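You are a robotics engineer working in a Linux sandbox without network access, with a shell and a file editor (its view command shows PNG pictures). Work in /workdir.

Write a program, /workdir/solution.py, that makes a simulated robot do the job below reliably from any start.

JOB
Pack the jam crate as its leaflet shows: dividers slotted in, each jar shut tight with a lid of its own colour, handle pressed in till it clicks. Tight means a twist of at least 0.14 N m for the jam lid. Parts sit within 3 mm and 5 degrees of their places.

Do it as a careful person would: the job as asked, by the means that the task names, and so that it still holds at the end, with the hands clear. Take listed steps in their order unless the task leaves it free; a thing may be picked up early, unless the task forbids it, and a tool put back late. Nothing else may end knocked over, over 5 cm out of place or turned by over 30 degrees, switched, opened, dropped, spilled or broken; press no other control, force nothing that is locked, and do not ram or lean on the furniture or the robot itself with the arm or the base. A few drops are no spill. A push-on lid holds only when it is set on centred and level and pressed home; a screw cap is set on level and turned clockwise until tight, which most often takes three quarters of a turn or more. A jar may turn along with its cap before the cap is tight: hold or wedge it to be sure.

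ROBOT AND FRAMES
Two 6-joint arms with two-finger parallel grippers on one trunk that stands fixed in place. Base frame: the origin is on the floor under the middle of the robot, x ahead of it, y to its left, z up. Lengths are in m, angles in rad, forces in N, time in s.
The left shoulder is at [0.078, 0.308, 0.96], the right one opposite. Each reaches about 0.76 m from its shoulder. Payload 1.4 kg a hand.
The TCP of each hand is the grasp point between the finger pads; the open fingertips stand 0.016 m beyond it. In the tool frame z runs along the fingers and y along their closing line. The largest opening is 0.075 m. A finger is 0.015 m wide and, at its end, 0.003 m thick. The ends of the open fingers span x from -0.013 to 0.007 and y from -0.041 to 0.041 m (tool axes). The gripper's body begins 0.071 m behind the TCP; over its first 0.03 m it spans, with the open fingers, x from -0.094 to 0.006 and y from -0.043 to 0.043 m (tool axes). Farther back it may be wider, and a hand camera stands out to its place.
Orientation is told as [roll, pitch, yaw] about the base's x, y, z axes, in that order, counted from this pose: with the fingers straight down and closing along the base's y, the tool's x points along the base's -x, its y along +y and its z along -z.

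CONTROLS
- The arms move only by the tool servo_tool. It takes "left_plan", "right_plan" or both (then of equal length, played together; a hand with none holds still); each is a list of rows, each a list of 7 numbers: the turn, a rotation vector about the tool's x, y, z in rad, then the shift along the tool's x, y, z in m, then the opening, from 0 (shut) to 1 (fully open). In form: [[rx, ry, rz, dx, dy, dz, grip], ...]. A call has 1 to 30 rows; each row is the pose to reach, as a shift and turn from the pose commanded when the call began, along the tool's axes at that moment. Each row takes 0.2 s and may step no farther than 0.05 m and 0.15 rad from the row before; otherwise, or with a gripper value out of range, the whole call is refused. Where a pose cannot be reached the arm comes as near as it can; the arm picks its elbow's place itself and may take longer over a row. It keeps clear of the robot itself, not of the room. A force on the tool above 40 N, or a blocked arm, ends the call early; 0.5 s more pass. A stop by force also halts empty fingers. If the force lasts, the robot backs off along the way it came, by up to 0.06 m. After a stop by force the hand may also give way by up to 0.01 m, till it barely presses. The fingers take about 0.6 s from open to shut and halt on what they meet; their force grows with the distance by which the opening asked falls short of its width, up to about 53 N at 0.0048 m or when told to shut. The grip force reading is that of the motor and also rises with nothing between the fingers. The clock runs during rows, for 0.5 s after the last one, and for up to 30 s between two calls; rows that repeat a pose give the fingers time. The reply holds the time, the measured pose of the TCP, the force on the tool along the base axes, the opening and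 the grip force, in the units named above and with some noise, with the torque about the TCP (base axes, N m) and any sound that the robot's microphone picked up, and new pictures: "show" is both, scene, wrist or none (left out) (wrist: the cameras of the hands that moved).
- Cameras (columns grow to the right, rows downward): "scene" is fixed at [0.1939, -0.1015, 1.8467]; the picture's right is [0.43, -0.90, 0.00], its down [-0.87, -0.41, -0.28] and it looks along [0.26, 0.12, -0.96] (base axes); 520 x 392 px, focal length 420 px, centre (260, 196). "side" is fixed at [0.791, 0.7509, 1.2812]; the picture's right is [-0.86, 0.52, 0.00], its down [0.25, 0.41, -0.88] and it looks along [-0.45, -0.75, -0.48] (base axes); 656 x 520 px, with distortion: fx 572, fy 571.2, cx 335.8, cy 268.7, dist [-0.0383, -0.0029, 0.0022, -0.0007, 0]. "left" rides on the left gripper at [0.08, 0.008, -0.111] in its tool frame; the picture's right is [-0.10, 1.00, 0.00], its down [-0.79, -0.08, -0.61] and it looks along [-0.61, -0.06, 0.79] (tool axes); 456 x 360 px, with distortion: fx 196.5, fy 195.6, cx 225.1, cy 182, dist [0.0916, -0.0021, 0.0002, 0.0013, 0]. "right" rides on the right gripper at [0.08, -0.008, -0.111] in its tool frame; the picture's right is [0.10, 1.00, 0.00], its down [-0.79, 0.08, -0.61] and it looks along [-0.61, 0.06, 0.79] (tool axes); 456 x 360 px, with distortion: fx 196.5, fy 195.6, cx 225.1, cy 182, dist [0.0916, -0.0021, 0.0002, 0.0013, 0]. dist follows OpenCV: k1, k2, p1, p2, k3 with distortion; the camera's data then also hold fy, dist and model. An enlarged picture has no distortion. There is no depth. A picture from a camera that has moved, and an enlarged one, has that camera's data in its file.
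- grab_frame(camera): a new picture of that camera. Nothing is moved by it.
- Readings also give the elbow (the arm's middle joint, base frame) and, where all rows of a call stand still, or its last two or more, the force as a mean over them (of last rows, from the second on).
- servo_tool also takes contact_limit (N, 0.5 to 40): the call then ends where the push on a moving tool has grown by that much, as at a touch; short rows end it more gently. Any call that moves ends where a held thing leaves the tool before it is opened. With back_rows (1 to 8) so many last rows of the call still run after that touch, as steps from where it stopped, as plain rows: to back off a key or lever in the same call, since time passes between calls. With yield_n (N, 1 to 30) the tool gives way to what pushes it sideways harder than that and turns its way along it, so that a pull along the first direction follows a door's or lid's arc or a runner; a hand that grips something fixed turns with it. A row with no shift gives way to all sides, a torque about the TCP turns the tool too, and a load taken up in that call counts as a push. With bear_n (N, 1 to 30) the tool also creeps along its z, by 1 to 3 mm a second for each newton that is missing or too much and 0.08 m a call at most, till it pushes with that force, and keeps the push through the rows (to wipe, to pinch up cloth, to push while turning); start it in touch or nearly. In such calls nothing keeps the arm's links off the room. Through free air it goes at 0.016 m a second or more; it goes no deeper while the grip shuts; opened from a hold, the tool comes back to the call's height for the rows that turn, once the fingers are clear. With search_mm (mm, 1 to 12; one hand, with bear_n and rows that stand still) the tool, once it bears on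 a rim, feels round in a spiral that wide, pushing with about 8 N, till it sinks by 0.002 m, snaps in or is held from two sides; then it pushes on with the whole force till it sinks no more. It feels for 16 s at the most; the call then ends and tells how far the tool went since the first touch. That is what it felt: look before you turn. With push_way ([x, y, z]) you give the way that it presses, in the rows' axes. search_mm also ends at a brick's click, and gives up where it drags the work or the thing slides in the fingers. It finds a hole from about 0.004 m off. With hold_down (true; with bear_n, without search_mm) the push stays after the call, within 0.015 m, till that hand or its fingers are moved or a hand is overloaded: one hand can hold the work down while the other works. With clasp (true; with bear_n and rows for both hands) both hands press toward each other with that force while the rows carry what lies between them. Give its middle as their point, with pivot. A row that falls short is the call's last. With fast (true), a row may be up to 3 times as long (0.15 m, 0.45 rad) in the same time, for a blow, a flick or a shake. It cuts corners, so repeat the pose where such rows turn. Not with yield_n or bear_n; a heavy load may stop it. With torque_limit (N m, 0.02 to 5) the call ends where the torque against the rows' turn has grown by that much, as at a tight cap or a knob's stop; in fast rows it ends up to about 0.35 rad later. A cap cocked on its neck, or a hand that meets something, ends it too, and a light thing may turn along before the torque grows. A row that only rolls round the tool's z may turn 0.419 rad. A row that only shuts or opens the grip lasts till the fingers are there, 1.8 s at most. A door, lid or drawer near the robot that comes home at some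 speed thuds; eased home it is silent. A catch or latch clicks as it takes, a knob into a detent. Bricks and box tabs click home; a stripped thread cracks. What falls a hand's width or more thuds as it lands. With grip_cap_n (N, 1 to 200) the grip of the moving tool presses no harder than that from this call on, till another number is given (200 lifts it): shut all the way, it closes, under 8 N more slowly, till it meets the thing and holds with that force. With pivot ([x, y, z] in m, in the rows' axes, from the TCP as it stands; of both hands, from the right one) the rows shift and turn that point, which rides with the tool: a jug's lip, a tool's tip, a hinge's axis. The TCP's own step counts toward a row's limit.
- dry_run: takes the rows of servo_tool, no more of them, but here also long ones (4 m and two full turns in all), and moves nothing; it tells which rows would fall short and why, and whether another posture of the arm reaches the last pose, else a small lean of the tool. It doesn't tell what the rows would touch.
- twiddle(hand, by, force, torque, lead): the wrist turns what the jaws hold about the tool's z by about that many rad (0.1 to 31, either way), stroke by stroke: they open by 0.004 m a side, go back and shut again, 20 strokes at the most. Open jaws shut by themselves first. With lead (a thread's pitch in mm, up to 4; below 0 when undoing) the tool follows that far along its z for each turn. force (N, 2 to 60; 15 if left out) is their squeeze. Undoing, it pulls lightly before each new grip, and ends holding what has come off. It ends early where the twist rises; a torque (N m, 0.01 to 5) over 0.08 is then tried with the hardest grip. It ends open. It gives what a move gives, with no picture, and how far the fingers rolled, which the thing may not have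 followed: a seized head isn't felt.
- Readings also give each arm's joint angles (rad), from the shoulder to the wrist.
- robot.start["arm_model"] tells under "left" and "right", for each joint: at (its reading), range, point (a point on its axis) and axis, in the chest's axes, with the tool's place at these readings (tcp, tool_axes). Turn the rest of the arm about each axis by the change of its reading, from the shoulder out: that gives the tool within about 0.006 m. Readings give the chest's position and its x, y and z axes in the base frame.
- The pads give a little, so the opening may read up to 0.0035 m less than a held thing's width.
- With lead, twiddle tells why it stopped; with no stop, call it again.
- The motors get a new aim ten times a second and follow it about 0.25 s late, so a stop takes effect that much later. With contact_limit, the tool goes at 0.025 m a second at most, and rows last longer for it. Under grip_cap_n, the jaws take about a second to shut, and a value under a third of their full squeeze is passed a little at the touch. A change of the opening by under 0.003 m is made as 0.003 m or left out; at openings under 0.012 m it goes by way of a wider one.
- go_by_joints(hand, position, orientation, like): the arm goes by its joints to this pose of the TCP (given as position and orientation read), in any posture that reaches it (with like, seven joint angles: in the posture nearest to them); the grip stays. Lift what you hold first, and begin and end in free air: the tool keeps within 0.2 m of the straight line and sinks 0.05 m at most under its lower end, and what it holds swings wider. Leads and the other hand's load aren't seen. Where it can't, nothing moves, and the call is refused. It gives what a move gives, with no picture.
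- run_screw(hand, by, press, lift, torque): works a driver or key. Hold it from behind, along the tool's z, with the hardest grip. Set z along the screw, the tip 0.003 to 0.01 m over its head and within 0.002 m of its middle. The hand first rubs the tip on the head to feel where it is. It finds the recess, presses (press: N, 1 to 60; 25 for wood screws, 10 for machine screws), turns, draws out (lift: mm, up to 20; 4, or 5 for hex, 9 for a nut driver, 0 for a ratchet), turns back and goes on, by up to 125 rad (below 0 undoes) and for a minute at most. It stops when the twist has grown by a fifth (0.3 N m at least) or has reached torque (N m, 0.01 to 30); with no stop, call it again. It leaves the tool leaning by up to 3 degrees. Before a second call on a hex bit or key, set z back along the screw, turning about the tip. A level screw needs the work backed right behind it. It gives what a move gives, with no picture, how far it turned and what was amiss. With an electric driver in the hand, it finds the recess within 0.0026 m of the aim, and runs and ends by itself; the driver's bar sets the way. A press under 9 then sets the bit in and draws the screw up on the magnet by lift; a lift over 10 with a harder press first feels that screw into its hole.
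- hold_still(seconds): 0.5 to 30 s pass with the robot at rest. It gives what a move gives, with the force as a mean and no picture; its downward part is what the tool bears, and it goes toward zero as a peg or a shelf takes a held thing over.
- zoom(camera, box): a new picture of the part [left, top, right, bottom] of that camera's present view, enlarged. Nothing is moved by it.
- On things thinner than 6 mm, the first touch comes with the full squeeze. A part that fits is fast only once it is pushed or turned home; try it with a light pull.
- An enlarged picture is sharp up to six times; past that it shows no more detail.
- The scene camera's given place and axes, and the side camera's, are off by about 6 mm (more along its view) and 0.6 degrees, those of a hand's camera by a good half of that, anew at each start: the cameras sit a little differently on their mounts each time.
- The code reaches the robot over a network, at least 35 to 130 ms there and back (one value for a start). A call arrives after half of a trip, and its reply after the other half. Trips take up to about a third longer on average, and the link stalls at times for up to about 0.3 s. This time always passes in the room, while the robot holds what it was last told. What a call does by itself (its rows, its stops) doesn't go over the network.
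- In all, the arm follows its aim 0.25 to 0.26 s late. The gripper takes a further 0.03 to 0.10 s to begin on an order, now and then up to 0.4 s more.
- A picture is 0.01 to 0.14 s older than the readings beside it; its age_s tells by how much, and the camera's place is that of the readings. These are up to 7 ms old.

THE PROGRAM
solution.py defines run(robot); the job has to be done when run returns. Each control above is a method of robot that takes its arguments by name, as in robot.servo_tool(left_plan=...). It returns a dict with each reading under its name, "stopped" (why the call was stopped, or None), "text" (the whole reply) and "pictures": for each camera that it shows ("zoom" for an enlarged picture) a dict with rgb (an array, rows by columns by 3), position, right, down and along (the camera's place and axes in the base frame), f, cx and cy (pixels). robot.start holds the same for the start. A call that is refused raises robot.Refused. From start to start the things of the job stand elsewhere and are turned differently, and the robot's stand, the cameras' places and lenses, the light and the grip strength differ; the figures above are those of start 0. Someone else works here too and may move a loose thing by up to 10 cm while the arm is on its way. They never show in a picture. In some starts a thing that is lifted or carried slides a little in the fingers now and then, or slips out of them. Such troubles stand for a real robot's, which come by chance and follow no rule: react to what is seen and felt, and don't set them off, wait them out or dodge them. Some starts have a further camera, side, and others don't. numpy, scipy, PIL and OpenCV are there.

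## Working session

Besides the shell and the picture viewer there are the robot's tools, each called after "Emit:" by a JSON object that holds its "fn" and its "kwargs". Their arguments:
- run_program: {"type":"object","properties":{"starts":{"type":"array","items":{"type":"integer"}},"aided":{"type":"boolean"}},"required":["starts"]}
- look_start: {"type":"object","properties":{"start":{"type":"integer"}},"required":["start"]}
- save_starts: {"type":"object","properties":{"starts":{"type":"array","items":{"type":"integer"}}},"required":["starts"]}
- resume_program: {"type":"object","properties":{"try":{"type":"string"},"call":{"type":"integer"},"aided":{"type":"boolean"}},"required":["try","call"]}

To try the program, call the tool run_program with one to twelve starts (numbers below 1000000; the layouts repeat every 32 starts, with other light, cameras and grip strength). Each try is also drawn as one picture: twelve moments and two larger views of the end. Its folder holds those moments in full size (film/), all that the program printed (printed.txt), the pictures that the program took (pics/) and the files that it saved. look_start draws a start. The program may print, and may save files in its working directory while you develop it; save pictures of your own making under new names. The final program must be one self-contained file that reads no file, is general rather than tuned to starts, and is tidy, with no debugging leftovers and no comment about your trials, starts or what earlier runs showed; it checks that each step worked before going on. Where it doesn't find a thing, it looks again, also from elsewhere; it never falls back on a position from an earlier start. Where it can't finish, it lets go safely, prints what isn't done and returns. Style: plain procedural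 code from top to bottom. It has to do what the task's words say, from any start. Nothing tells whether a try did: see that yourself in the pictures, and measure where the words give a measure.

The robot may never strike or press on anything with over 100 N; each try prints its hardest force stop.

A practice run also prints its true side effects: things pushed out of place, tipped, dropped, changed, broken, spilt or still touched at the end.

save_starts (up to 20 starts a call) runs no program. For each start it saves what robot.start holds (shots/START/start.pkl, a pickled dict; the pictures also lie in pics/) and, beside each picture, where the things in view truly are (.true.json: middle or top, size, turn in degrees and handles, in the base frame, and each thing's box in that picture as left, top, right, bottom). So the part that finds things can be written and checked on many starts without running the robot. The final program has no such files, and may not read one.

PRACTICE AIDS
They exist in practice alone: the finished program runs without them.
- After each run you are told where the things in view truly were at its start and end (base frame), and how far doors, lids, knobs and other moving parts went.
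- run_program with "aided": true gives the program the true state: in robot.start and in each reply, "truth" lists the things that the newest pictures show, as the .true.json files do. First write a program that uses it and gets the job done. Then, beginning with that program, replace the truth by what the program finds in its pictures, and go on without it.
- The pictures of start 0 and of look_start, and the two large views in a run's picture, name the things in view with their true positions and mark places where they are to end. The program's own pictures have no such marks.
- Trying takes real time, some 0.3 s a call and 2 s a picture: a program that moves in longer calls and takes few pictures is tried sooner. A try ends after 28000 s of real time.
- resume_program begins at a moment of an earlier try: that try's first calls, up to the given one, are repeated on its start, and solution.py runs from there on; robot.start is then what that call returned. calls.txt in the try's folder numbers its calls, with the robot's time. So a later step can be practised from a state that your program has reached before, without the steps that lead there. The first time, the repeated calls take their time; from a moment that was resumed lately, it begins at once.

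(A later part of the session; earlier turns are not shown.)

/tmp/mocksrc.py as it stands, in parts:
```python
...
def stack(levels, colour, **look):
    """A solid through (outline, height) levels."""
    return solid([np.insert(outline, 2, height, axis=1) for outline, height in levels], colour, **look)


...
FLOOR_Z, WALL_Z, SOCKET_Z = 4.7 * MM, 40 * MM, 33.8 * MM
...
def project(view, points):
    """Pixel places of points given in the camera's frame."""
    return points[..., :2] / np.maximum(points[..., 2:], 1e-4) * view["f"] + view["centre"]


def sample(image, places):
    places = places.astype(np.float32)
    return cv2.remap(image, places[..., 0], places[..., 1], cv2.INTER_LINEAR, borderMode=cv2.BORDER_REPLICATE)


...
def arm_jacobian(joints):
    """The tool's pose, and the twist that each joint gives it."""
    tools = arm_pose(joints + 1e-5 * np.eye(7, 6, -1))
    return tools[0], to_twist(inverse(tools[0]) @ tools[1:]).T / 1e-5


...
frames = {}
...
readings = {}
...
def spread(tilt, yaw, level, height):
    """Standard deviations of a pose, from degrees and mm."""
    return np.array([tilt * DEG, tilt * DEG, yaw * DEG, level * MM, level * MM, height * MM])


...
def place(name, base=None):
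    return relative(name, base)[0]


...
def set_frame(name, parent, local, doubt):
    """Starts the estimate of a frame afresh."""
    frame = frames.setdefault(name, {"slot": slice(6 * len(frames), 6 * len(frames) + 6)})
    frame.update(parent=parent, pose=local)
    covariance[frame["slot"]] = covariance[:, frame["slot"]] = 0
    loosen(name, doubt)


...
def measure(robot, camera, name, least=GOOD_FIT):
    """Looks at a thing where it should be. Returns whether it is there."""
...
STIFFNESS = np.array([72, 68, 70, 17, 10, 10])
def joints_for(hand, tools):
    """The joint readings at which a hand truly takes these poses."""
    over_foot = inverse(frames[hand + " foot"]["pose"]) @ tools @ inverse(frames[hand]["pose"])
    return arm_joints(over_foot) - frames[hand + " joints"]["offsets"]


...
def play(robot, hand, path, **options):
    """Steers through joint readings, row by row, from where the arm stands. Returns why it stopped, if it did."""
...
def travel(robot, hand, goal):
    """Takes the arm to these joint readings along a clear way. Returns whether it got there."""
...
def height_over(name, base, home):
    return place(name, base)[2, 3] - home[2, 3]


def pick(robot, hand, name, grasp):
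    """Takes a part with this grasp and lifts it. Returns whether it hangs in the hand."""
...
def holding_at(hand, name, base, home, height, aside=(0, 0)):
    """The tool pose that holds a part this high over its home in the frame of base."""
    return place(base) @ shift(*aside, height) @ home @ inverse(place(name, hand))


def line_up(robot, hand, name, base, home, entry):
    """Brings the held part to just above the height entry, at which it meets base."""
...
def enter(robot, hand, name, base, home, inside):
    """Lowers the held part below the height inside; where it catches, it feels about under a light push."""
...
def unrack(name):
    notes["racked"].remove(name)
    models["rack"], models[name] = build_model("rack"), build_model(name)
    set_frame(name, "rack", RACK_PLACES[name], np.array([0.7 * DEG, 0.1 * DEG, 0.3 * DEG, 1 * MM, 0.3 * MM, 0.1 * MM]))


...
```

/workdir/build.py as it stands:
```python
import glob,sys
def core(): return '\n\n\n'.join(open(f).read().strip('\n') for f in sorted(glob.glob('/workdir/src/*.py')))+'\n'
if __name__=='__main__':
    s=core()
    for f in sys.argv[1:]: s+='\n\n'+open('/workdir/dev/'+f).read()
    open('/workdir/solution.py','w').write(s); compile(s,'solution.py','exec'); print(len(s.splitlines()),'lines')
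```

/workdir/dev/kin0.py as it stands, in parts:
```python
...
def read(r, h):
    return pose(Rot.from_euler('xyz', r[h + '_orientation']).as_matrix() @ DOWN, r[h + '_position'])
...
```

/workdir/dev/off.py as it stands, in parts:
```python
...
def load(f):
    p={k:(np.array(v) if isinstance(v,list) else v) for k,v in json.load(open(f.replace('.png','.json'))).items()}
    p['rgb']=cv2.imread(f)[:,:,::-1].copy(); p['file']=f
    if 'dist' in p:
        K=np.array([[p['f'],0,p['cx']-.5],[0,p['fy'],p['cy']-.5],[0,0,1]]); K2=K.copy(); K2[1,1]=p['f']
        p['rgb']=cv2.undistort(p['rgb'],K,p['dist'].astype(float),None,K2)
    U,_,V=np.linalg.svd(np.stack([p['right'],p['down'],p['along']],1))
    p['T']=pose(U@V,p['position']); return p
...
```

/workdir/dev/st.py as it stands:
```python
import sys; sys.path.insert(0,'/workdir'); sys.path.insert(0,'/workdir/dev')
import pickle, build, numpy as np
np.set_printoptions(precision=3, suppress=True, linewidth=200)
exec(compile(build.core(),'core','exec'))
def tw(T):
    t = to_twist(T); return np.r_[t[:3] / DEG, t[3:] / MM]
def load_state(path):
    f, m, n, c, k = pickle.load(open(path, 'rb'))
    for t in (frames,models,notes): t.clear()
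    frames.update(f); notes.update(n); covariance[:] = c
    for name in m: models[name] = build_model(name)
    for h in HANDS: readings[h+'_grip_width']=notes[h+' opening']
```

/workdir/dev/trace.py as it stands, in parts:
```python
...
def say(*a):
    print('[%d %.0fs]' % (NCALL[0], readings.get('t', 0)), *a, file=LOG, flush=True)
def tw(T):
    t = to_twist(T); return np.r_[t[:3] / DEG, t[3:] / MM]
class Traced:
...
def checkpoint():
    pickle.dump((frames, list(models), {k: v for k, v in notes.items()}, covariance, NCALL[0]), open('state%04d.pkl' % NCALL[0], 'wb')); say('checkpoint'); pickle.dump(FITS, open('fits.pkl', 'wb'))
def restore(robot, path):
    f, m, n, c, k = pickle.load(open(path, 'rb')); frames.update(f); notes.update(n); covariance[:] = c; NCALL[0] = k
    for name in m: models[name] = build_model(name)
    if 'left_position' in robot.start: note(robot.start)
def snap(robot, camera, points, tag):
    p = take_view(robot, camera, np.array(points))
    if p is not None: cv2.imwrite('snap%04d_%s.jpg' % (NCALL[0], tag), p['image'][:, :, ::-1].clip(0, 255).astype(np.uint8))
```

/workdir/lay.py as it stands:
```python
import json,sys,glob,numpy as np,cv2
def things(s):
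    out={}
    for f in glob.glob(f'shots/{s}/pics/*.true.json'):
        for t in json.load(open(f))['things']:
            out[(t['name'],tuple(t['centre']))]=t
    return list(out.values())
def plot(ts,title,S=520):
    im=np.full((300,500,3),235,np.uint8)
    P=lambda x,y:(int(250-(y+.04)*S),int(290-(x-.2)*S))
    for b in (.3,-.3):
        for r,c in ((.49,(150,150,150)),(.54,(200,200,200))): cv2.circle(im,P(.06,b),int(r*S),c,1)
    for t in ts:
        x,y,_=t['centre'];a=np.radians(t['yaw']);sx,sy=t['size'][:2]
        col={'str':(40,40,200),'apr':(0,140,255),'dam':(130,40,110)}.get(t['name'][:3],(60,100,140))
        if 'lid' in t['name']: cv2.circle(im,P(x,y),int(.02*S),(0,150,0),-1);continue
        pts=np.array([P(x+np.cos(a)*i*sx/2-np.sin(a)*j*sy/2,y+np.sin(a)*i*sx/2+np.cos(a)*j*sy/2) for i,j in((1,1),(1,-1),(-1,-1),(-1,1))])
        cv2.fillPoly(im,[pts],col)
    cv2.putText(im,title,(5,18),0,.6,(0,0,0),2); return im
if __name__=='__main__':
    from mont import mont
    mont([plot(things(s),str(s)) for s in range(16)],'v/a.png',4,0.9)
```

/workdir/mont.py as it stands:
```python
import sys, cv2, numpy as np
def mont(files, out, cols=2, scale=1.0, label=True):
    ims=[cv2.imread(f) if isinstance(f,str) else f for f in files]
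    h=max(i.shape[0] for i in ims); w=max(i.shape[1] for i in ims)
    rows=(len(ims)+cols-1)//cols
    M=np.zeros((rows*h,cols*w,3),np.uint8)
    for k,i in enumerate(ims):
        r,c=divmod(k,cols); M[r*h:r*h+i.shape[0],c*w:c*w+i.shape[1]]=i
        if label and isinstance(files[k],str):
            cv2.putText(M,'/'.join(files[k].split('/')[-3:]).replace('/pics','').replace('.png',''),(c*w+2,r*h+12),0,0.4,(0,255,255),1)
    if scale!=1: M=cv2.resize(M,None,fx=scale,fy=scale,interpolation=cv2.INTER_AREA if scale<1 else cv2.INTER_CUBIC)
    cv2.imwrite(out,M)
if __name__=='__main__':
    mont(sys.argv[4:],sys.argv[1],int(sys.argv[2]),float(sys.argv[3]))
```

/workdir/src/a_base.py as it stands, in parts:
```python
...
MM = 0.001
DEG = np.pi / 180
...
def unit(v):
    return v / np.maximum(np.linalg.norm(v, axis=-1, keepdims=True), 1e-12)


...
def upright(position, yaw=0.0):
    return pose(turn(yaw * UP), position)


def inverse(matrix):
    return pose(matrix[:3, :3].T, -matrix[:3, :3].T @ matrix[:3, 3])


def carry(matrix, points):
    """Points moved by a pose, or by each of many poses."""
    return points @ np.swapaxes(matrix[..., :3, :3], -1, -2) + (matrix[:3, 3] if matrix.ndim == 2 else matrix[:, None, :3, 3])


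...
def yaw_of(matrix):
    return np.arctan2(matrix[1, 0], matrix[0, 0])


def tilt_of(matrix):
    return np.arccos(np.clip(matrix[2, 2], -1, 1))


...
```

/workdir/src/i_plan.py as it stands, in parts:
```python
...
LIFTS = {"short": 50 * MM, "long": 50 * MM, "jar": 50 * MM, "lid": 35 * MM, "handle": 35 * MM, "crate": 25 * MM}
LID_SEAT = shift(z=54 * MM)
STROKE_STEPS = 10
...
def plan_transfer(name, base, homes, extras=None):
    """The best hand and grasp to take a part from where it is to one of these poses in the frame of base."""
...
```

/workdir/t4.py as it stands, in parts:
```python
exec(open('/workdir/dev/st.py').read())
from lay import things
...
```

```bash
cd /workdir; cut -c1-170 runs/015*/trace.txt | head -120
```

```text
[379 382s] PLAN 3.8743791847395626 right [107.1 139.6  -4.7  -0.5   1.7  17.9] 175.00000000000023
[381 387s] fit right lid purple 1 q 0.55 n 84 moved [-1.7  0.2  0.  -3.5  0.6 -0.3] 
[383 388s] fit right lid purple 1 q 0.50 n 84 moved [-0.9  0.3 -0.  -0.1 -0.6 -0.6] 
[385 390s] fit right lid purple 1 q 0.50 n 84 moved [-0.6 -0.8  0.   0.2 -0.8 -0.6] 
[385 390s] before close [ 0.   0.1 -0.1  1.3  1.3  0.6]
[386 392s] width 0.0387 52.3
[387 392s] fit right lid purple 1 q 0.56 n 66 moved [-0.8 -1.1  0.   1.6 -2.1 -0.4] 
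[387 392s] in hand [-0.2 -0.7 -0.1  0.6 -1.5  0.5]
[389 393s] fit right lid purple 1 q 0.55 n 66 moved [-0.6  0.2 -0.2  0.2 -0.7 -0.6] 
[389 393s] lifted [-0.6 -0.5 -0.1  0.7 -1.8  0.3]
[389 393s] checkpoint
[391 399s] fit right crate q 0.74 n 253 moved [ 0.1  0.1 -0.2 -1.2  0.1 -0.6] 
[392 399s] fit right jar purple 2 q 0.60 n 105 moved [ 0.1 -0.2  0.2  1.  -0.4  1. ] 
[393 399s] fit right lid purple 1 q 0.44 n 68 moved [ 1.   0.7 -0.2 -0.2  0.2  0.4] 
[395 401s] fit right jar purple 2 q 0.32 n 68 moved [ 0.   0.  -0.2  0.3 -0.5 -0.1] REJECTED
[397 403s] settled True [-0.1 -0.   0.2  0.3 -0.3 17.2]
[397 403s] checkpoint
[398 404s] enter [-0.1  0.1  0.   0.6  0.6 12.1] -2.0916071131185134 [1.8, 0.4, 0.1]
[399 405s] enter [-0.2 -0.5 -0.2  0.5  0.5  9.6] -1.5499760115381747 [-8.3, -3.7, -0.5]
[400 406s] enter [ 0.2 -0.1 -0.1  1.8 -0.4  6.1] -2.107464465908602 [5.9, 1.7, -0.1]
[401 406s] enter [-0.1 -0.2 -0.1  0.6 -0.5  5.1] -0.07160528048456676 [2.1, 1.2, 2.4]
[402 407s] enter [-0.2 -0.1 -0.1  0.6 -0.4  5. ] 2.8373389879303565 [1.7, 0.8, 3.8]
[403 408s] enter [-0.2 -0.1 -0.1  0.4 -0.2  4.6] 5.440678274970394 [0.2, 1.5, 4.5]
[404 409s] enter [-0.1 -0.   0.   0.7 -0.4  4.2] 8.025592658267945 [-2.1, -0.8, 6.3]
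[405 409s] fit right jar purple 2 q 0.33 n 50 moved [ 0.2 -0.2  0.4  1.1 -0.6  0.4] REJECTED
[406 409s] fit right lid purple 1 q 0.54 n 66 moved [ 0.3  0.   0.  -0.   0.1  0.2] 
[406 409s] on [ 0.1  0.  -0.1 -1.  -0.6  4.2]
[407 410s] turn 0 0 [ -0.1  -0.1 -12.    0.   -0.7   4.6] ylag 0.6 [0.2, -0.6, 4.9] [0.11, -0.07, 0.06] 0.0387
[408 412s] turn 0 1 [  0.    0.1 -24.1  -0.3  -0.8   4.6] ylag 1.0 [2.4, 0.8, 4.3] [0.11, 0.07, 0.0] 0.0387
[409 412s] turn 0 2 [ -0.2   0.3 -36.6  -0.7  -0.5   4.3] ylag 0.9 [3.9, 1.1, 5.7] [0.15, -0.02, 0.03] 0.0387
[410 414s] turn 0 3 [ -0.2   0.2 -49.1  -0.9  -0.7   4. ] ylag 0.9 [2.9, 0.4, 6.1] [0.16, -0.05, 0.08] 0.0387
[411 415s] turn 0 4 [ -0.    0.5 -61.5  -1.   -0.4   3.7] ylag 1.1 [-4.2, -2.1, 4.8] [0.18, -0.14, 0.1] 0.0387
[412 416s] turn 0 5 [ -0.2   0.3 -73.9  -1.4  -0.3   4. ] ylag 1.1 [7.9, 3.7, 4.8] [-0.1, 0.0, 0.12] 0.0387
[413 416s] fit right jar purple 2 q 0.46 n 57 moved [-0.1  0.4 -1.7 -1.1 -0.3 -0.2] 
[413 416s] jar in crate [ -0.    0.1 179.2 -57.3  28.8   4.7]
[417 421s] fit right lid purple 1 q 0.58 n 82 moved [-0.1 -0.1 -0.1 -1.2  0.8 -0.7] 
[417 421s] free [-0.  -0.  -0.  -0.   0.   4.5]
[421 425s] w 0.0387 [-0.1 -0.1 -0.1 -0.2  0.5 -1.6]
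[423 427s] turn 1 0 [ -0.    0.5 -12.    0.7  -0.2   3.9] ylag 0.4 [-5.7, -2.8, 1.8] [0.03, 0.1, 0.11] 0.0387
[424 428s] turn 1 1 [ -0.1   0.4 -24.6   0.2   0.4   3.7] ylag 0.3 [-1.4, -1.6, 3.5] [0.02, 0.18, 0.07] 0.0387
[425 429s] turn 1 2 [ -0.    0.4 -37.    0.1   0.2   3.9] ylag 0.4 [1.8, 0.7, 1.8] [0.03, 0.12, 0.07] 0.0387
[426 430s] turn 1 3 [  0.2   0.4 -49.3  -0.    0.5   3.6] ylag 0.5 [-7.9, -3.3, 1.2] [0.11, -0.07, 0.07] 0.0387
[427 431s] turn 1 4 [  0.2   0.5 -61.9   0.2   0.    3.7] ylag 0.5 [2.0, 0.9, 2.3] [0.12, -0.11, 0.05] 0.0387
[428 432s] turn 1 5 [  0.5   0.4 -74.4   0.5   0.    3.4] ylag 0.5 [2.3, 0.5, 2.7] [0.06, -0.13, 0.08] 0.0387
[429 432s] fit right jar purple 2 q 0.22 n 142 moved [-0.5 -0.7  0.2  0.1 -0.7  2.1] REJECTED
[429 432s] jar in crate [ -0.1   0.1 179.1 -57.3  28.8   4.7]
[433 436s] fit right lid purple 1 q 0.51 n 84 moved [ 0.  -0.2 -0.1  0.9 -1.5  3.1] 
[433 436s] free [ 0.  -0.  -0.   0.  -0.   1.2]
[439 442s] w 0.0389 [ 0.  -0.1 -0.1 -0.1  0.6  0.4]
[441 444s] turn 2 0 [ -0.1   0.1 -12.   -0.5   0.4   1. ] ylag 0.7 [-2.6, -0.4, 1.5] [0.01, 0.15, 0.1] 0.0389
[442 445s] turn 2 1 [ -0.1   0.2 -24.1   0.9  -0.1   0.9] ylag 1.0 [-8.9, -4.2, 3.1] [0.17, 0.08, 0.14] 0.0389
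[443 446s] turn 2 2 [  0.2   0.2 -37.   -0.    0.5   1.2] ylag 0.7 [-3.6, -2.7, 2.3] [0.09, 0.04, 0.11] 0.0389
[444 447s] turn 2 3 [  0.2  -0.  -49.7  -0.1   0.6   1.2] ylag 0.5 [-7.6, -3.1, 1.4] [0.01, -0.07, 0.09] 0.0389
[445 448s] turn 2 4 [  0.2   0.2 -61.7   0.2   0.4   1.4] ylag 1.0 [0.4, 0.7, 2.4] [0.12, 0.04, 0.11] 0.0389
[446 449s] turn 2 5 [  0.4   0.  -74.4   0.1   0.3   1.6] ylag 0.8 [3.2, 0.7, 1.3] [0.06, -0.13, 0.06] 0.0389
[447 449s] fit right jar purple 2 q 0.28 n 137 moved [-0.  -0.  -0.6 -1.3 -4.7  4.6] REJECTED
[447 449s] jar in crate [ -0.1   0.1 179.1 -57.3  28.8   4.7]
[451 454s] fit right lid purple 1 q 0.59 n 84 moved [ 0.1 -0.  -0.1  0.9 -0.3  2.4] 
[451 454s] free [ 0.   0.   0.   0.  -0.   0.2]
[454 457s] w 0.0387 [ 0.1 -0.4 -0.4 -1.   0.2 -1. ]
[456 458s] turn 3 0 [  0.    0.1 -12.   -0.2   0.4   0. ] ylag 0.6 [-4.3, -2.6, 0.8] [0.05, 0.0, 0.05] 0.0387
[457 460s] turn 3 1 [ -0.1   0.1 -24.4  -0.1   0.7   0. ] ylag 0.8 [-5.1, -1.6, 1.0] [-0.05, 0.06, 0.02] 0.0387
[458 460s] turn 3 2 [  0.    0.1 -36.5  -0.2   0.2   0.4] ylag 1.2 [2.6, 0.5, 0.8] [0.05, 0.1, 0.14] 0.0387
[459 462s] turn 3 3 [ -0.    0.1 -48.    1.4  -0.    0.7] ylag 2.2 [4.4, 0.7, 0.1] [0.13, 0.0, 0.31] 0.0387
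[460 462s] turn 3 4 [ -0.    0.2 -59.    1.3   0.3   0.2] ylag 3.7 [-5.6, -1.9, 1.4] [0.05, 0.05, 0.64] 0.0387
[461 464s] turn 3 5 [ -0.   -0.1 -71.1   2.7  -1.4   0.2] ylag 4.1 [-5.1, -2.3, 2.1] [-0.04, 0.02, 0.71] 0.0387
[462 464s] fit right jar purple 2 q 0.19 n 132 moved [ 0.6 -0.6  0.1 -2.4 -2.1  1.5] REJECTED
[462 464s] jar in crate [ -0.1   0.1 179.1 -57.3  28.8   4.7]
[466 468s] fit right lid purple 1 q 0.57 n 84 moved [ 1.   1.2 -0.1  3.3 -2.8  0.6] 
[466 468s] free [ 0.3  0.4  0.   0.1 -0.1  0.9]
[470 472s] w 0.0385 [-0.1  0.2 -0.3 -1.4  0.3 -0.7]
[472 474s] turn 4 0 [ 0.3  0.4 -8.7  1.9 -1.3  0.9] ylag 3.8 [4.7, 3.7, 1.9] [-0.08, 0.1, 0.53] 0.0385
[473 475s] turn 4 1 [  0.3   0.4 -20.4   4.   -2.8   1. ] ylag 4.6 [-3.7, -0.6, 1.7] [-0.15, 0.06, 0.66] 0.0385
[474 476s] turn 4 2 [ -0.1   0.1 -33.4   3.   -4.    0.9] ylag 4.1 [-4.0, -0.5, 0.9] [-0.18, 0.03, 0.68] 0.0385
[475 477s] turn 4 3 [  0.3  -0.  -44.4   6.6  -5.6   0.9] ylag 5.6 [-2.0, 1.6, 2.4] [-0.16, -0.04, 0.84] 0.0385
[476 478s] turn 4 4 [  0.3  -0.6 -58.9   7.2  -6.9   0.8] ylag 3.6 [4.1, 1.7, 2.7] [-0.01, 0.09, 0.51] 0.0385
[477 479s] turn 4 5 [ -0.1  -0.8 -70.1   6.3  -8.3   0.5] ylag 4.9 [-4.6, 0.7, 2.1] [-0.05, 0.02, 0.69] 0.0385
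[478 479s] fit right jar purple 2 q 0.08 n 123 moved [ 0.  -0.  -0.3  1.4 -0.4 -0.7] REJECTED
[478 479s] jar in crate [  0.    0.1 179.1 -57.3  28.8   4.7]
[482 484s] fit right lid purple 1 q 0.10 n 77 moved [ 0.1  0.  -0.  -1.3  0.2 -1.5] REJECTED
[482 484s] free [-0.  -0.   0.   0.  -0.  -2.1]
[486 488s] w 0.0385 [-0.6 -0.4  0.  -0.4  3.  -1.1]
[488 489s] turn 5 0 [ 0.3 -0.1 -7.8  2.2  0.5 -2.3] ylag 4.7 [-4.7, -1.0, 2.0] [-0.14, -0.22, 0.67] 0.0387
[489 490s] turn 5 1 [ -0.6  -0.2 -20.    3.6  -5.   -2.5] ylag 5.0 [-1.0, 1.9, 1.2] [-0.19, -0.09, 0.66] 0.0387
[490 491s] turn 5 2 [ -1.2   0.1 -33.3   1.4  -8.1  -2.4] ylag 4.2 [6.1, 4.2, 1.1] [-0.11, 0.1, 0.65] 0.0387
[491 492s] turn 5 3 [ -1.7   0.3 -45.9  -1.3  -9.4  -2.9] ylag 4.1 [3.6, 3.0, 0.6] [-0.16, 0.03, 0.63] 0.0387
[492 493s] turn 5 4 [ -1.   -0.2 -57.9   3.9  -8.   -3.4] ylag 4.6 [-3.8, 0.3, 1.5] [-0.07, -0.17, 0.65] 0.0385
[493 494s] turn 5 5 [ -1.8   0.2 -70.1   2.8 -10.7  -3. ] ylag 4.8 [8.8, 6.4, 0.5] [-0.42, 0.12, 0.78] 0.0385
[494 494s] fit right jar purple 2 q 0.12 n 121 moved [-0.3  0.5  0.1 -1.5  0.3 -0.7] REJECTED
[494 494s] jar in crate [  0.    0.1 179.1 -57.3  28.8   4.7]
[498 499s] fit right lid purple 1 q 0.11 n 68 moved [ 0.3  0.1 -0.  -2.4 -2.5  2.7] REJECTED
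[498 499s] free [-0. -0.  0.  0.  0. -4.]
[504 504s] w 0.0 [ 1.1  1.7  0.2  5.6 -4.8 -4.7]
[506 506s] turn 6 0 [  0.1  -0.1 -11.7   2.   -0.4  -4.7] ylag 0.8 [-7.9, -7.4, 4.7] [0.11, -0.23, 0.04] 0.0
[507 507s] turn 6 1 [ -0.1  -0.5 -23.8   3.7  -1.3  -4.7] ylag 1.2 [-4.7, -3.9, 6.0] [0.06, -0.09, 0.04] 0.0
[508 508s] turn 6 2 [ -0.1  -0.9 -36.3   5.5  -2.2  -4.7] ylag 1.2 [-5.7, -4.9, 7.0] [0.15, -0.07, 0.04] 0.0
[509 509s] turn 6 3 [ -0.2  -1.4 -48.9   6.9  -3.3  -4.7] ylag 1.1 [5.3, -0.1, 6.9] [-0.07, -0.01, 0.04] 0.0
[510 510s] turn 6 4 [ -0.5  -1.6 -61.1   8.   -4.6  -5.1] ylag 1.4 [2.4, -1.2, 5.7] [0.01, -0.1, 0.0] 0.0
[511 511s] turn 6 5 [ -0.6  -2.  -73.6   9.   -6.2  -5.4] ylag 1.4 [0.1, -3.2, 3.7] [0.01, -0.15, 0.07] 0.0
[512 511s] fit right jar purple 2 q 0.11 n 83 moved [-0.1  0.1 -0.2  1.4  0.   0.1] REJECTED
[512 511s] jar in crate [  0.    0.1 179.1 -57.3  28.8   4.7]
[516 516s] fit right lid purple 1 q 0.08 n 53 moved [-0.6  0.1 -0.  -2.7 -0.7  0.6] REJECTED
[516 516s] free [-0.  -0.   0.   0.   0.  -2.9]
[522 522s] w 0.0 [  4.2  -1.2  -0.4  -4.4 -23.2  -1.6]
[523 523s] checkpoint
[527 526s] fit right lid purple 1 q 0.04 n 68 moved [-0.  -0.   0.   0.1  0.4 -0.3] REJECTED
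[527 526s] end [ 2.1 -3.2  0.8 22.6  8.6 -2. ]
```

```bash
cd /workdir
sed -i 's/LID_SEAT = shift(z=54 \* MM)/LID_SEAT = shift(z=56 * MM)/' src/i_plan.py
cat > dev/e11.py <<'E'
def fixjars():
    for n in list(models):
        if n.startswith('jar'):
            T=place(n,'crate'); x=round(T[0,3]/.057)*.057; y=np.sign(T[1,3])*.0287
            set_frame(n,'crate',upright((x,y,FLOOR_Z),round(yaw_of(T)/(np.pi/2))*np.pi/2),spread(.2,1.5,1,.2))
def run(robot):
    robot = Traced(robot); restore(robot,'/workdir/runs/014_start4/state0379.pkl'); fixjars()
    name='handle'; unrack(name)
    homes=[upright((0,0,14*MM),a) for a in (0,np.pi)]
    plan=plan_transfer(name,'crate',homes); h,g,home=plan['hand'],plan['grasp'],plan['home']; say('PLAN',plan['cost'],h,tw(g),tilt_of(g)/DEG)
    if not pick(robot,h,name,g): print('pick failed'); return
    off=lambda: tw(inverse(home)@place(name,'crate'))
    entry=SOCKET_Z-14*MM
    print(travel(robot,h,joints_for(h,holding_at(h,name,'crate',home,entry+20*MM))))
    print(line_up(robot,h,name,'crate',home,entry))
    checkpoint()
    def looks():
        for cam in ('scene','side'):
            if cam+' camera' in frames:
                for s in (1,-1): snap(robot,cam,carry(place('crate'),np.array([(s*.094+x,y,z) for x in (-.02,.02) for y in (-.02,.02) for z in (.02,.06)])),cam)
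    looks()
    for cam in ('scene','side'):
        measure(robot,cam,'crate'); measure(robot,cam,name); say('after',cam,off())
    ok=enter(robot,h,name,'crate',home,entry-7*MM); print(ok)
    looks()
    if ok:
        for k in range(25):
            z=height_over(name,'crate',home)
            q=frames[h+' joints']['read']; T,J=arm_jacobian(q)
            dq=J.T@np.r_[0,0,0,T[:3,:3].T@(0,0,-2.0)]/STIFFNESS
            play(robot,h,[q+dq]); say('press',k,off(),readings[h+'_wrist_force'])
            if 'lick' in readings['text'] or readings[h+'_wrist_force'][2]>33: break
        print(readings['text'][-400:])
        measure(robot,h,'crate'); measure(robot,h,name); say('seen',off())
        looks()
    checkpoint()
E
python3 build.py trace.py e11.py
```

```text
1243 lines
```

Emit:
{"fn": "resume_program", "kwargs": {"try": "runs/014_start4", "call": 379}}

```text
start 4: the program ran to its end; ended at 429 s after 66 calls; force stops 0; side effects: jc handle is still touched; picture: runs/016_start4/film.png
truly, at the start (base frame, m): jam crate middle [0.461, -0.09, 0.76], turned -89.0 degrees; short divider middle [0.454, -0.245, 0.763], turned 5.0 degrees; short divider middle [0.458, -0.285, 0.763], turned 5.0 degrees; long divider middle [0.461, -0.325, 0.763], turned 5.0 degrees; strawberry jam jar middle [0.347, 0.103, 0.773], turned -99.0 degrees; strawberry jam jar middle [0.512, 0.195, 0.773], turned 84.0 degrees; apricot jam jar middle [0.348, 0.024, 0.773], turned 19.0 degrees; apricot jam jar middle [0.312, 0.21, 0.773], turned -170.0 degrees; damson jam jar middle [0.491, 0.115, 0.773], turned -86.0 degrees; damson jam jar middle [0.423, 0.197, 0.773], turned -3.0 degrees; jam lid middle [0.273, 0.067, 0.747], turned 46.0 degrees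; jam lid middle [0.285, -0.356, 0.747], turned -107.0 degrees; jam lid middle [0.577, -0.17, 0.747], turned 99.0 degrees; jam lid middle [0.573, -0.061, 0.747], turned 150.0 degrees; jam lid middle [0.334, -0.149, 0.747], turned 115.0 degrees; jam lid middle [0.312, -0.083, 0.747], turned -179.0 degrees
truly, at the end (base frame, m): jam crate middle [0.465, -0.089, 0.76], turned -90.0 degrees; short divider middle [0.465, -0.117, 0.762], turned 0.0 degrees; short divider middle [0.465, -0.061, 0.762], turned 0.0 degrees; long divider middle [0.465, -0.089, 0.762], turned 90.0 degrees; strawberry jam jar middle [0.494, -0.032, 0.778], turned 180.0 degrees; strawberry jam jar middle [0.436, -0.033, 0.778], turned 0.0 degrees; apricot jam jar middle [0.436, -0.09, 0.778], turned 90.0 degrees; apricot jam jar middle [0.495, -0.089, 0.778], turned -180.0 degrees; damson jam jar middle [0.493, -0.146, 0.778], turned 180.0 degrees; damson jam jar middle [0.436, -0.147, 0.778], turned -90.0 degrees; jam lid middle [0.273, 0.067, 0.747], turned 46.0 degrees; jam lid middle [0.285, -0.356, 0.747], turned -107.0 degrees; jam lid middle [0.577, -0.17, 0.747], turned 99.0 degrees; jam lid middle [0.573, -0.061, 0.747], turned 150.0 degrees; jam lid middle [0.334, -0.149, 0.747], turned 115.0 degrees; jam lid middle [0.312, -0.083, 0.747], turned -179.0 degrees
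True
True
True
 [4.4, 4.1, 33.5]
right_wrist_torque: [0.14, -0.02, -0.01]
right_grip_width: 0.0128
right_grasp_force: 53.3
right_joint angles: [0.503, 0.817, 0.0, 1.161, 1.114, 1.403, -1.075]
right_elbow: [0.2458, -0.1979, 1.1411]
right joints allow a turn about the tool's z of: [3.316, -0.873]
chest position: [-0.0003, 0.0001, 0.9601]
chest axes: [[1.0, 0.0, 0.0005], [0.0, 1.0, -0.0001], [-0.0005, 0.0001, 1.0]]
```

```bash
cd /workdir; cut -c1-170 runs/016*/trace.txt | head -90; ls runs/016*/ | grep jpg | tr '\n' ' '
```

```text
[379 382s] PLAN 0.0 right [  0.  170.    0.   -2.5   0.  113.8] 170.00000000000003
[381 386s] fit right rack q 0.70 n 364 moved [-0.1  0.1  2.1 -5.7 15.2  0.4] 
[382 386s] fit right handle q 0.92 n 109 moved [-0.4 -0.3  0.5  1.4  0.4  0.3] 
[384 387s] fit right handle q 0.87 n 111 moved [-0.   0.1  0.2  0.6  1.1  0.2] 
[388 391s] fit right handle q 0.86 n 109 moved [-0.  -0.  -0.  -0.6 -0.7 -0.2] 
[388 391s] before close [ 0.1  0.   0.  -1.   0.9  1.7]
[389 392s] width 0.0128 53.3
[390 392s] fit right handle q 0.86 n 58 moved [-0.4 -0.2 -0.1  0.2  0.3  0.2] 
[390 392s] in hand [-0.4 -0.3 -0.  -0.8 -0.6  1.4]
[392 393s] fit right handle q 0.85 n 58 moved [ 0.1 -0.  -0.   0.1  0.2 -0. ] 
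[392 393s] lifted [-0.4 -0.4 -0.1 -0.7 -0.5  1.4]
[394 398s] fit right crate q 0.81 n 280 moved [-0.2 -0.1 -0.7  1.8 -5.8 -0.5] 
[395 398s] fit right handle q 0.60 n 59 moved [-0.   0.9  0.1 -1.1 -0.4  1.2] 
[397 400s] fit right crate q 0.82 n 134 moved [-0.   0.1 -0.3 -1.6 -0.8 -0.4] 
[406 408s] settled True [ 0.2 -0.1  0.1 -0.2 -0.6 21.7]
[406 408s] checkpoint
[411 408s] fit scene crate q 0.52 n 442 moved [ 0.2 -0.   0.7  0.   2.8  0.1] 
[412 408s] fit scene handle q 0.48 n 188 moved [-0.5 -0.1  0.   0.4 -1.2 -0.3] 
[412 408s] after scene [-0.1 -0.2 -0.   0.1 -1.7 21.4]
[413 408s] fit side  crate q 0.01 n 359 moved [-0.2 -0.   0.1  1.6 -4.7  0. ] REJECTED
[414 408s] fit side  handle q 0.03 n 142 moved [ -0.5   0.2   0.7   3.  -20.1  12.9] REJECTED
[414 408s] after side [-0.1 -0.2 -0.   0.1 -1.7 21.4]
[415 410s] enter [-0.2 -0.   0.1  1.2 -0.9 19.6] lag 1.2 [4.9, 2.8, 1.8]
[416 411s] enter [-0.1 -0.1 -0.   0.2 -0.7 17.5] lag 2.1 [0.9, 2.0, 1.0]
[417 412s] enter [-0.2  0.  -0.  -0.2 -0.8 14.9] lag 2.5 [1.3, 1.1, 0.5]
[418 413s] enter [-0.2  0.  -0.  -0.2 -0.6 12. ] lag 2.6 [1.5, 0.3, 0.5]
[423 414s] press 0 [-0.   0.1  0.2 -0.8  0.6  8.8] [-1.8, -1.1, 0.0]
[424 415s] press 1 [ 0.4  0.3  0.2 -1.4  1.2  3.1] [2.6, 1.0, 1.0]
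[425 416s] press 2 [ 0.7  0.7  0.1 -2.   3.3 -0.6] [-3.5, -2.6, 2.1]
[426 417s] press 3 [ 0.7  0.7  0.1 -2.9  4.  -1.2] [-8.5, -3.0, 3.7]
[427 418s] press 4 [ 0.5  0.4  0.1 -1.6  2.6 -1.2] [3.4, 1.9, 9.0]
[428 418s] press 5 [ 0.9  0.6  0.1 -2.   4.  -1.9] [-1.5, 0.1, 8.5]
[429 419s] press 6 [ 0.6  0.4  0.1 -1.6  3.1 -2.1] [3.6, 3.7, 13.1]
[430 420s] press 7 [ 0.9  0.7  0.1 -2.6  4.6 -2.5] [-2.5, -0.9, 12.8]
[431 421s] press 8 [ 0.7  0.4  0.2 -1.7  4.1 -3. ] [1.0, 1.9, 17.2]
[432 422s] press 9 [ 0.9  0.3  0.2 -2.2  4.9 -3.5] [-5.6, 0.2, 17.6]
[433 422s]    call servo_tool {} F [4.3, 2.2, 20.5] M [-0.02, 0.14, 0.03] w 0.0128 None ['heard: snap']
[433 422s] press 10 [ 0.9  0.3  0.3 -1.3  5.2 -6.1] [4.3, 2.2, 20.5]
[434 423s] press 11 [ 1.   0.3  0.3 -1.7  5.6 -5.8] [-0.9, -0.5, 22.0]
[435 424s] press 12 [ 1.4  0.6  0.2 -2.5  7.5 -6.8] [-2.6, -0.2, 22.9]
[436 425s] press 13 [ 0.9  0.3  0.3 -1.5  6.  -7.3] [2.2, 1.9, 27.1]
[437 426s] press 14 [  1.4   0.7   0.4  -2.2   9.4 -11.9] [-4.0, -1.5, 26.8]
[438 426s] press 15 [  1.4   0.4   0.2  -2.2   8.  -12.2] [3.2, 3.5, 31.5]
[439 427s] press 16 [  1.2   0.6   0.3  -2.7   7.9 -12.4] [4.4, 4.1, 33.5]
[440 427s] fit right crate q 0.39 n 137 moved [ 0.2  0.2 -0.3 -0.9  2.7 -0. ] 
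[441 427s] fit right handle q 0.60 n 57 moved [ 0.  -0.  -0.2 -0.7  0.1  0.2] 
[441 427s] seen [-0.4 -0.2  0.3  1.  -2.8 -2.5]
[445 427s] checkpoint
fit0381.jpg fit0382.jpg fit0384.jpg fit0388.jpg fit0390.jpg fit0392.jpg fit0394.jpg fit0395.jpg fit0397.jpg fit0411.jpg fit0412.jpg fit0413.jpg fit0414.jpg fit0440.jpg fit0441.jpg snap0407_scene.jpg snap0408_scene.jpg snap0409_side.jpg snap0410_side.jpg snap0419_scene.jpg snap0420_scene.jpg snap0421_side.jpg snap0422_side.jpg snap0442_scene.jpg snap0443_scene.jpg snap0444_side.jpg snap0445_side.jpg 
```

```bash
cd /workdir/runs/016_start4 && python3 ../../mont.py ../../v/a.png 4 0.7 snap0407_scene.jpg snap0408_scene.jpg snap0442_scene.jpg snap0443_scene.jpg fit0397.jpg fit0395.jpg fit0441.jpg fit0440.jpg snap0444_side.jpg snap0445_side.jpg fit0413.jpg fit0381.jpg; grep "rack\|long div" ../014_start4/trace.txt | cut -c1-110; sed -n '/^\[10[6-9]/,/^\[125/p' ../014_start4/trace.txt | grep -v fit | cut -c1-110
```

```text
[5 8s] fit scene rack q 0.74 n 836 moved [-0.3 -0.3  0.6 -3.9 -4.6  0.2] 
[46 56s] fit right rack q 0.73 n 526 moved [-0.5  0.1 -0.1 -1.  -2.9  0.5] 
[77 82s] fit right rack q 0.67 n 568 moved [ 0.  -0.  -0.1 -0.7 -3.3  0.4] 
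[106 105s] PLAN long divider 2.4325619889552494 right [  0.  170.    0.   -2.5   0.   31.6]
[108 109s] fit right rack q 0.71 n 403 moved [ 0.1 -0.  -0.2 -0.1 -0.9  0.7] 
[109 109s] fit right long divider q 0.93 n 99 moved [ 0.9 -0.1 -0.   0.2  0.1 -0. ] 
[111 110s] fit right long divider q 0.79 n 102 moved [-0.5  0.1 -0.  -0.  -0.4 -0.3] 
[119 117s] fit right long divider q 0.72 n 114 moved [ 0.2 -0.1  0.2  0.1  2.2 -0.6] 
[121 118s] fit right long divider q 0.86 n 52 moved [ 2.1 -0.1 -0.1  1.  -0.1 -0.1] 
[123 120s] fit right long divider q 0.80 n 62 moved [ 0.2 -0.6 -0.1  0.1  0.4 -0.4] 
[126 124s] fit right long divider q 0.76 n 61 moved [-2.7  0.1 -0.2 -0.2 -1.8 -0.2] 
[141 137s] fit right long divider q 0.82 n 47 moved [ 0.2 -0.  -0.  -0.1 -0.1  0. ] 
[144 139s] fit right long divider q 0.72 n 61 moved [-0.2 -0.1 -0.   0.1 -0.1 -0.1] 
[157 149s] fit right long divider q 0.85 n 48 moved [ 0.2 -0.1  0.  -0.   0.  -0. ] 
[161 152s] fit right long divider q 0.90 n 91 moved [-0.   0.1  0.  -0.5 -1.8 -0.3] 
[106 105s] left at [-0.2 -0.1 -0.   0.6  0.2 -0.1]
[106 105s] PLAN long divider 2.4325619889552494 right [  0.  170.    0.   -2.5   0.   31.6]
[119 117s] before close [ 1.4 -0.8 -0.  -5.9 -3.6 -8.7]
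[120 118s] width 0.0029 53.1
[121 118s] in hand [  2.5   1.   -0.2  -4.6   1.4 -10.4]
[123 120s] lifted [  2.5   0.6  -0.3  -4.6   1.6 -10.6]
```

View /workdir/v/a.png

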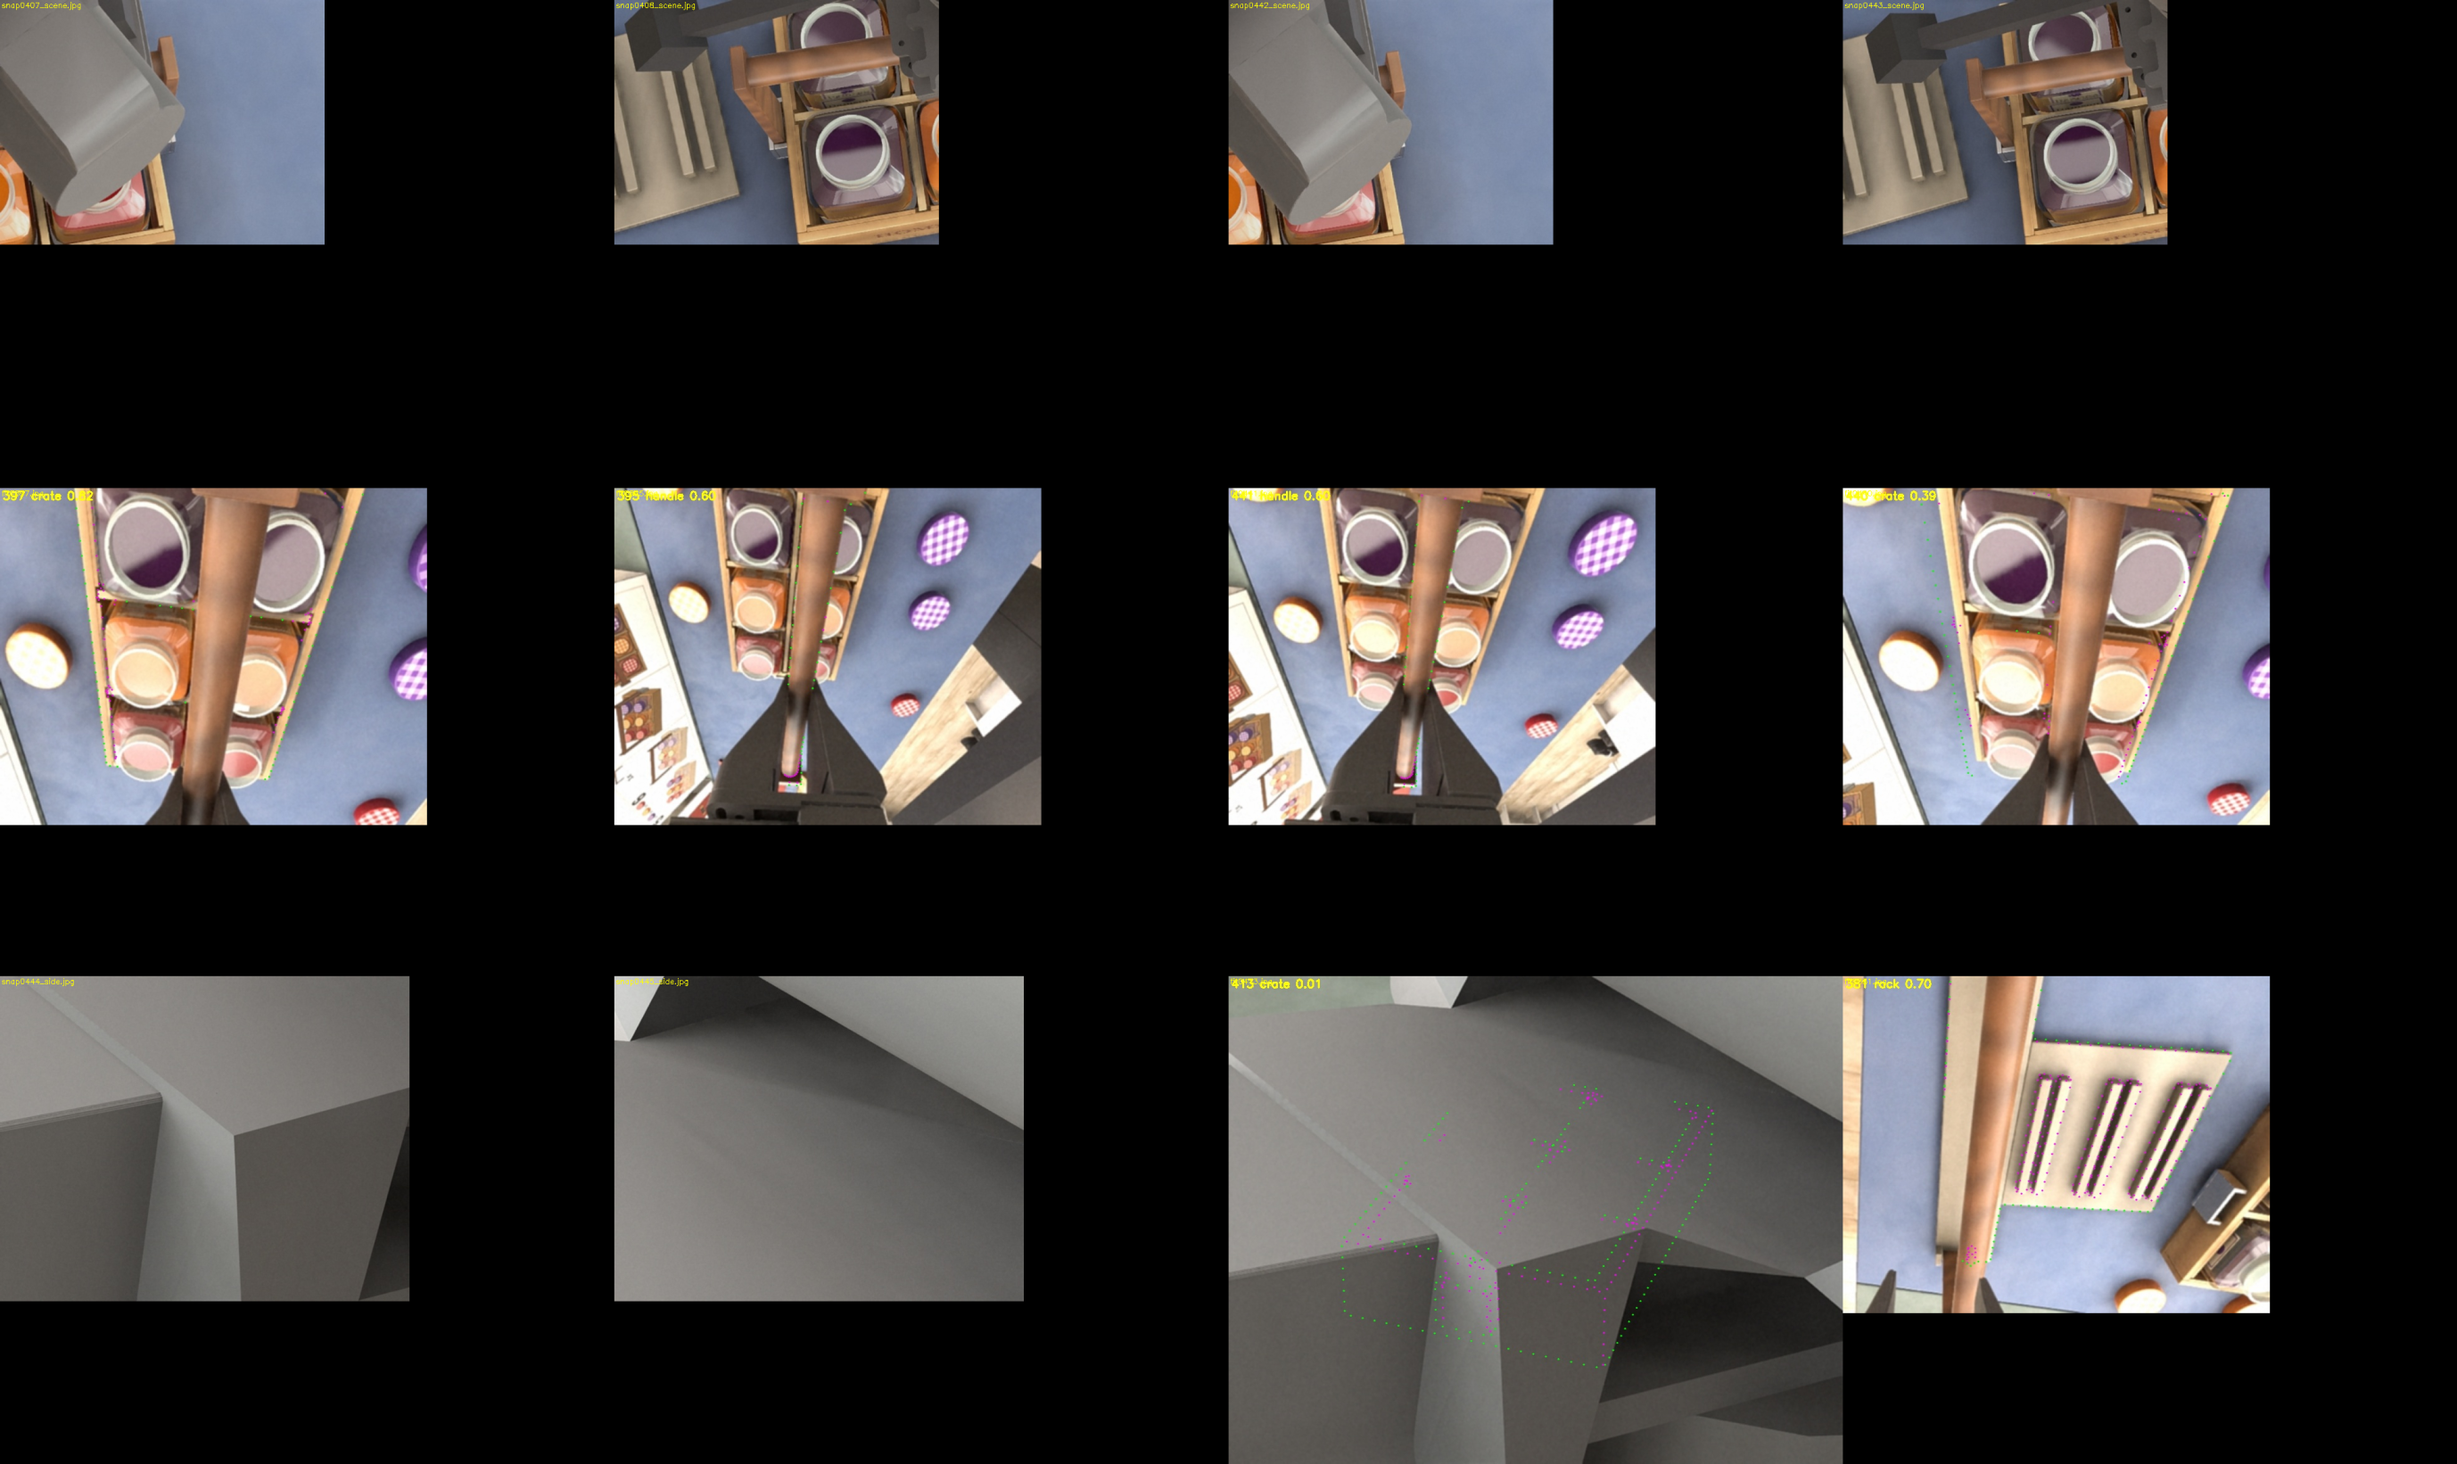

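```bash
cd /workdir
cat > t5.py <<'E'
exec(open('/workdir/dev/st.py').read())
from mont import mont
import glob
F=pickle.load(open('runs/014_start4/fits.pkl','rb'))
ims=[];seen={}
for f in F:
    if not f['name'].startswith('jar') or f['q']<.35: continue
    key=(f['name'],f['camera'][:5]=='scene'); seen[key]=seen.get(key,0)+1
    if seen[key]>1: continue
    im=cv2.imread('runs/014_start4/pics/%03d_zoom.png'%f['n']); v=dict(f=f['f'],centre=f['centre'])
    row=[]
    for k in range(4):
        T=f['placed']@upright((0,0,0),k*np.pi/2)
        u,z=np.meshgrid(np.arange(-25,25,.5),np.arange(52,0,-.5))
        P=np.stack([u,np.full(u.shape,-25),z],-1)*MM
        eye=inverse(T)[:3,3]-np.array([0,-25,25])*MM; c=-unit(eye)[1]
        p=sample(im,project(v,carry(T,P))) if c>0.05 else np.zeros(u.shape+(3,),np.uint8)
        cv2.putText(p,'%.2f'%c,(2,12),0,.4,(0,255,0),1); row.append(p)
    ims.append(np.hstack(row))
mont(ims,'v/a.png',3,1.3)
E
python3 t5.py
```

```text
[ WARN:0@0.223] global loadsave.cpp:275 findDecoder imread_('runs/014_start4/pics/008_zoom.png'): can't open/read file: check file path/integrity
Traceback (most recent call last):
  File "/workdir/t5.py", line 17, in <module>
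    p=sample(im,project(v,carry(T,P))) if c>0.05 else np.zeros(u.shape+(3,),np.uint8)
      ~~~~~~^^^^^^^^^^^^^^^^^^^^^^^^^^
  File "core", line 287, in sample
cv2.error: OpenCV(4.12.0) /io/opencv/modules/imgproc/src/imgwarp.cpp:694: error: (-215:Assertion failed) !ssize.empty() in function 'remapBilinear'
```

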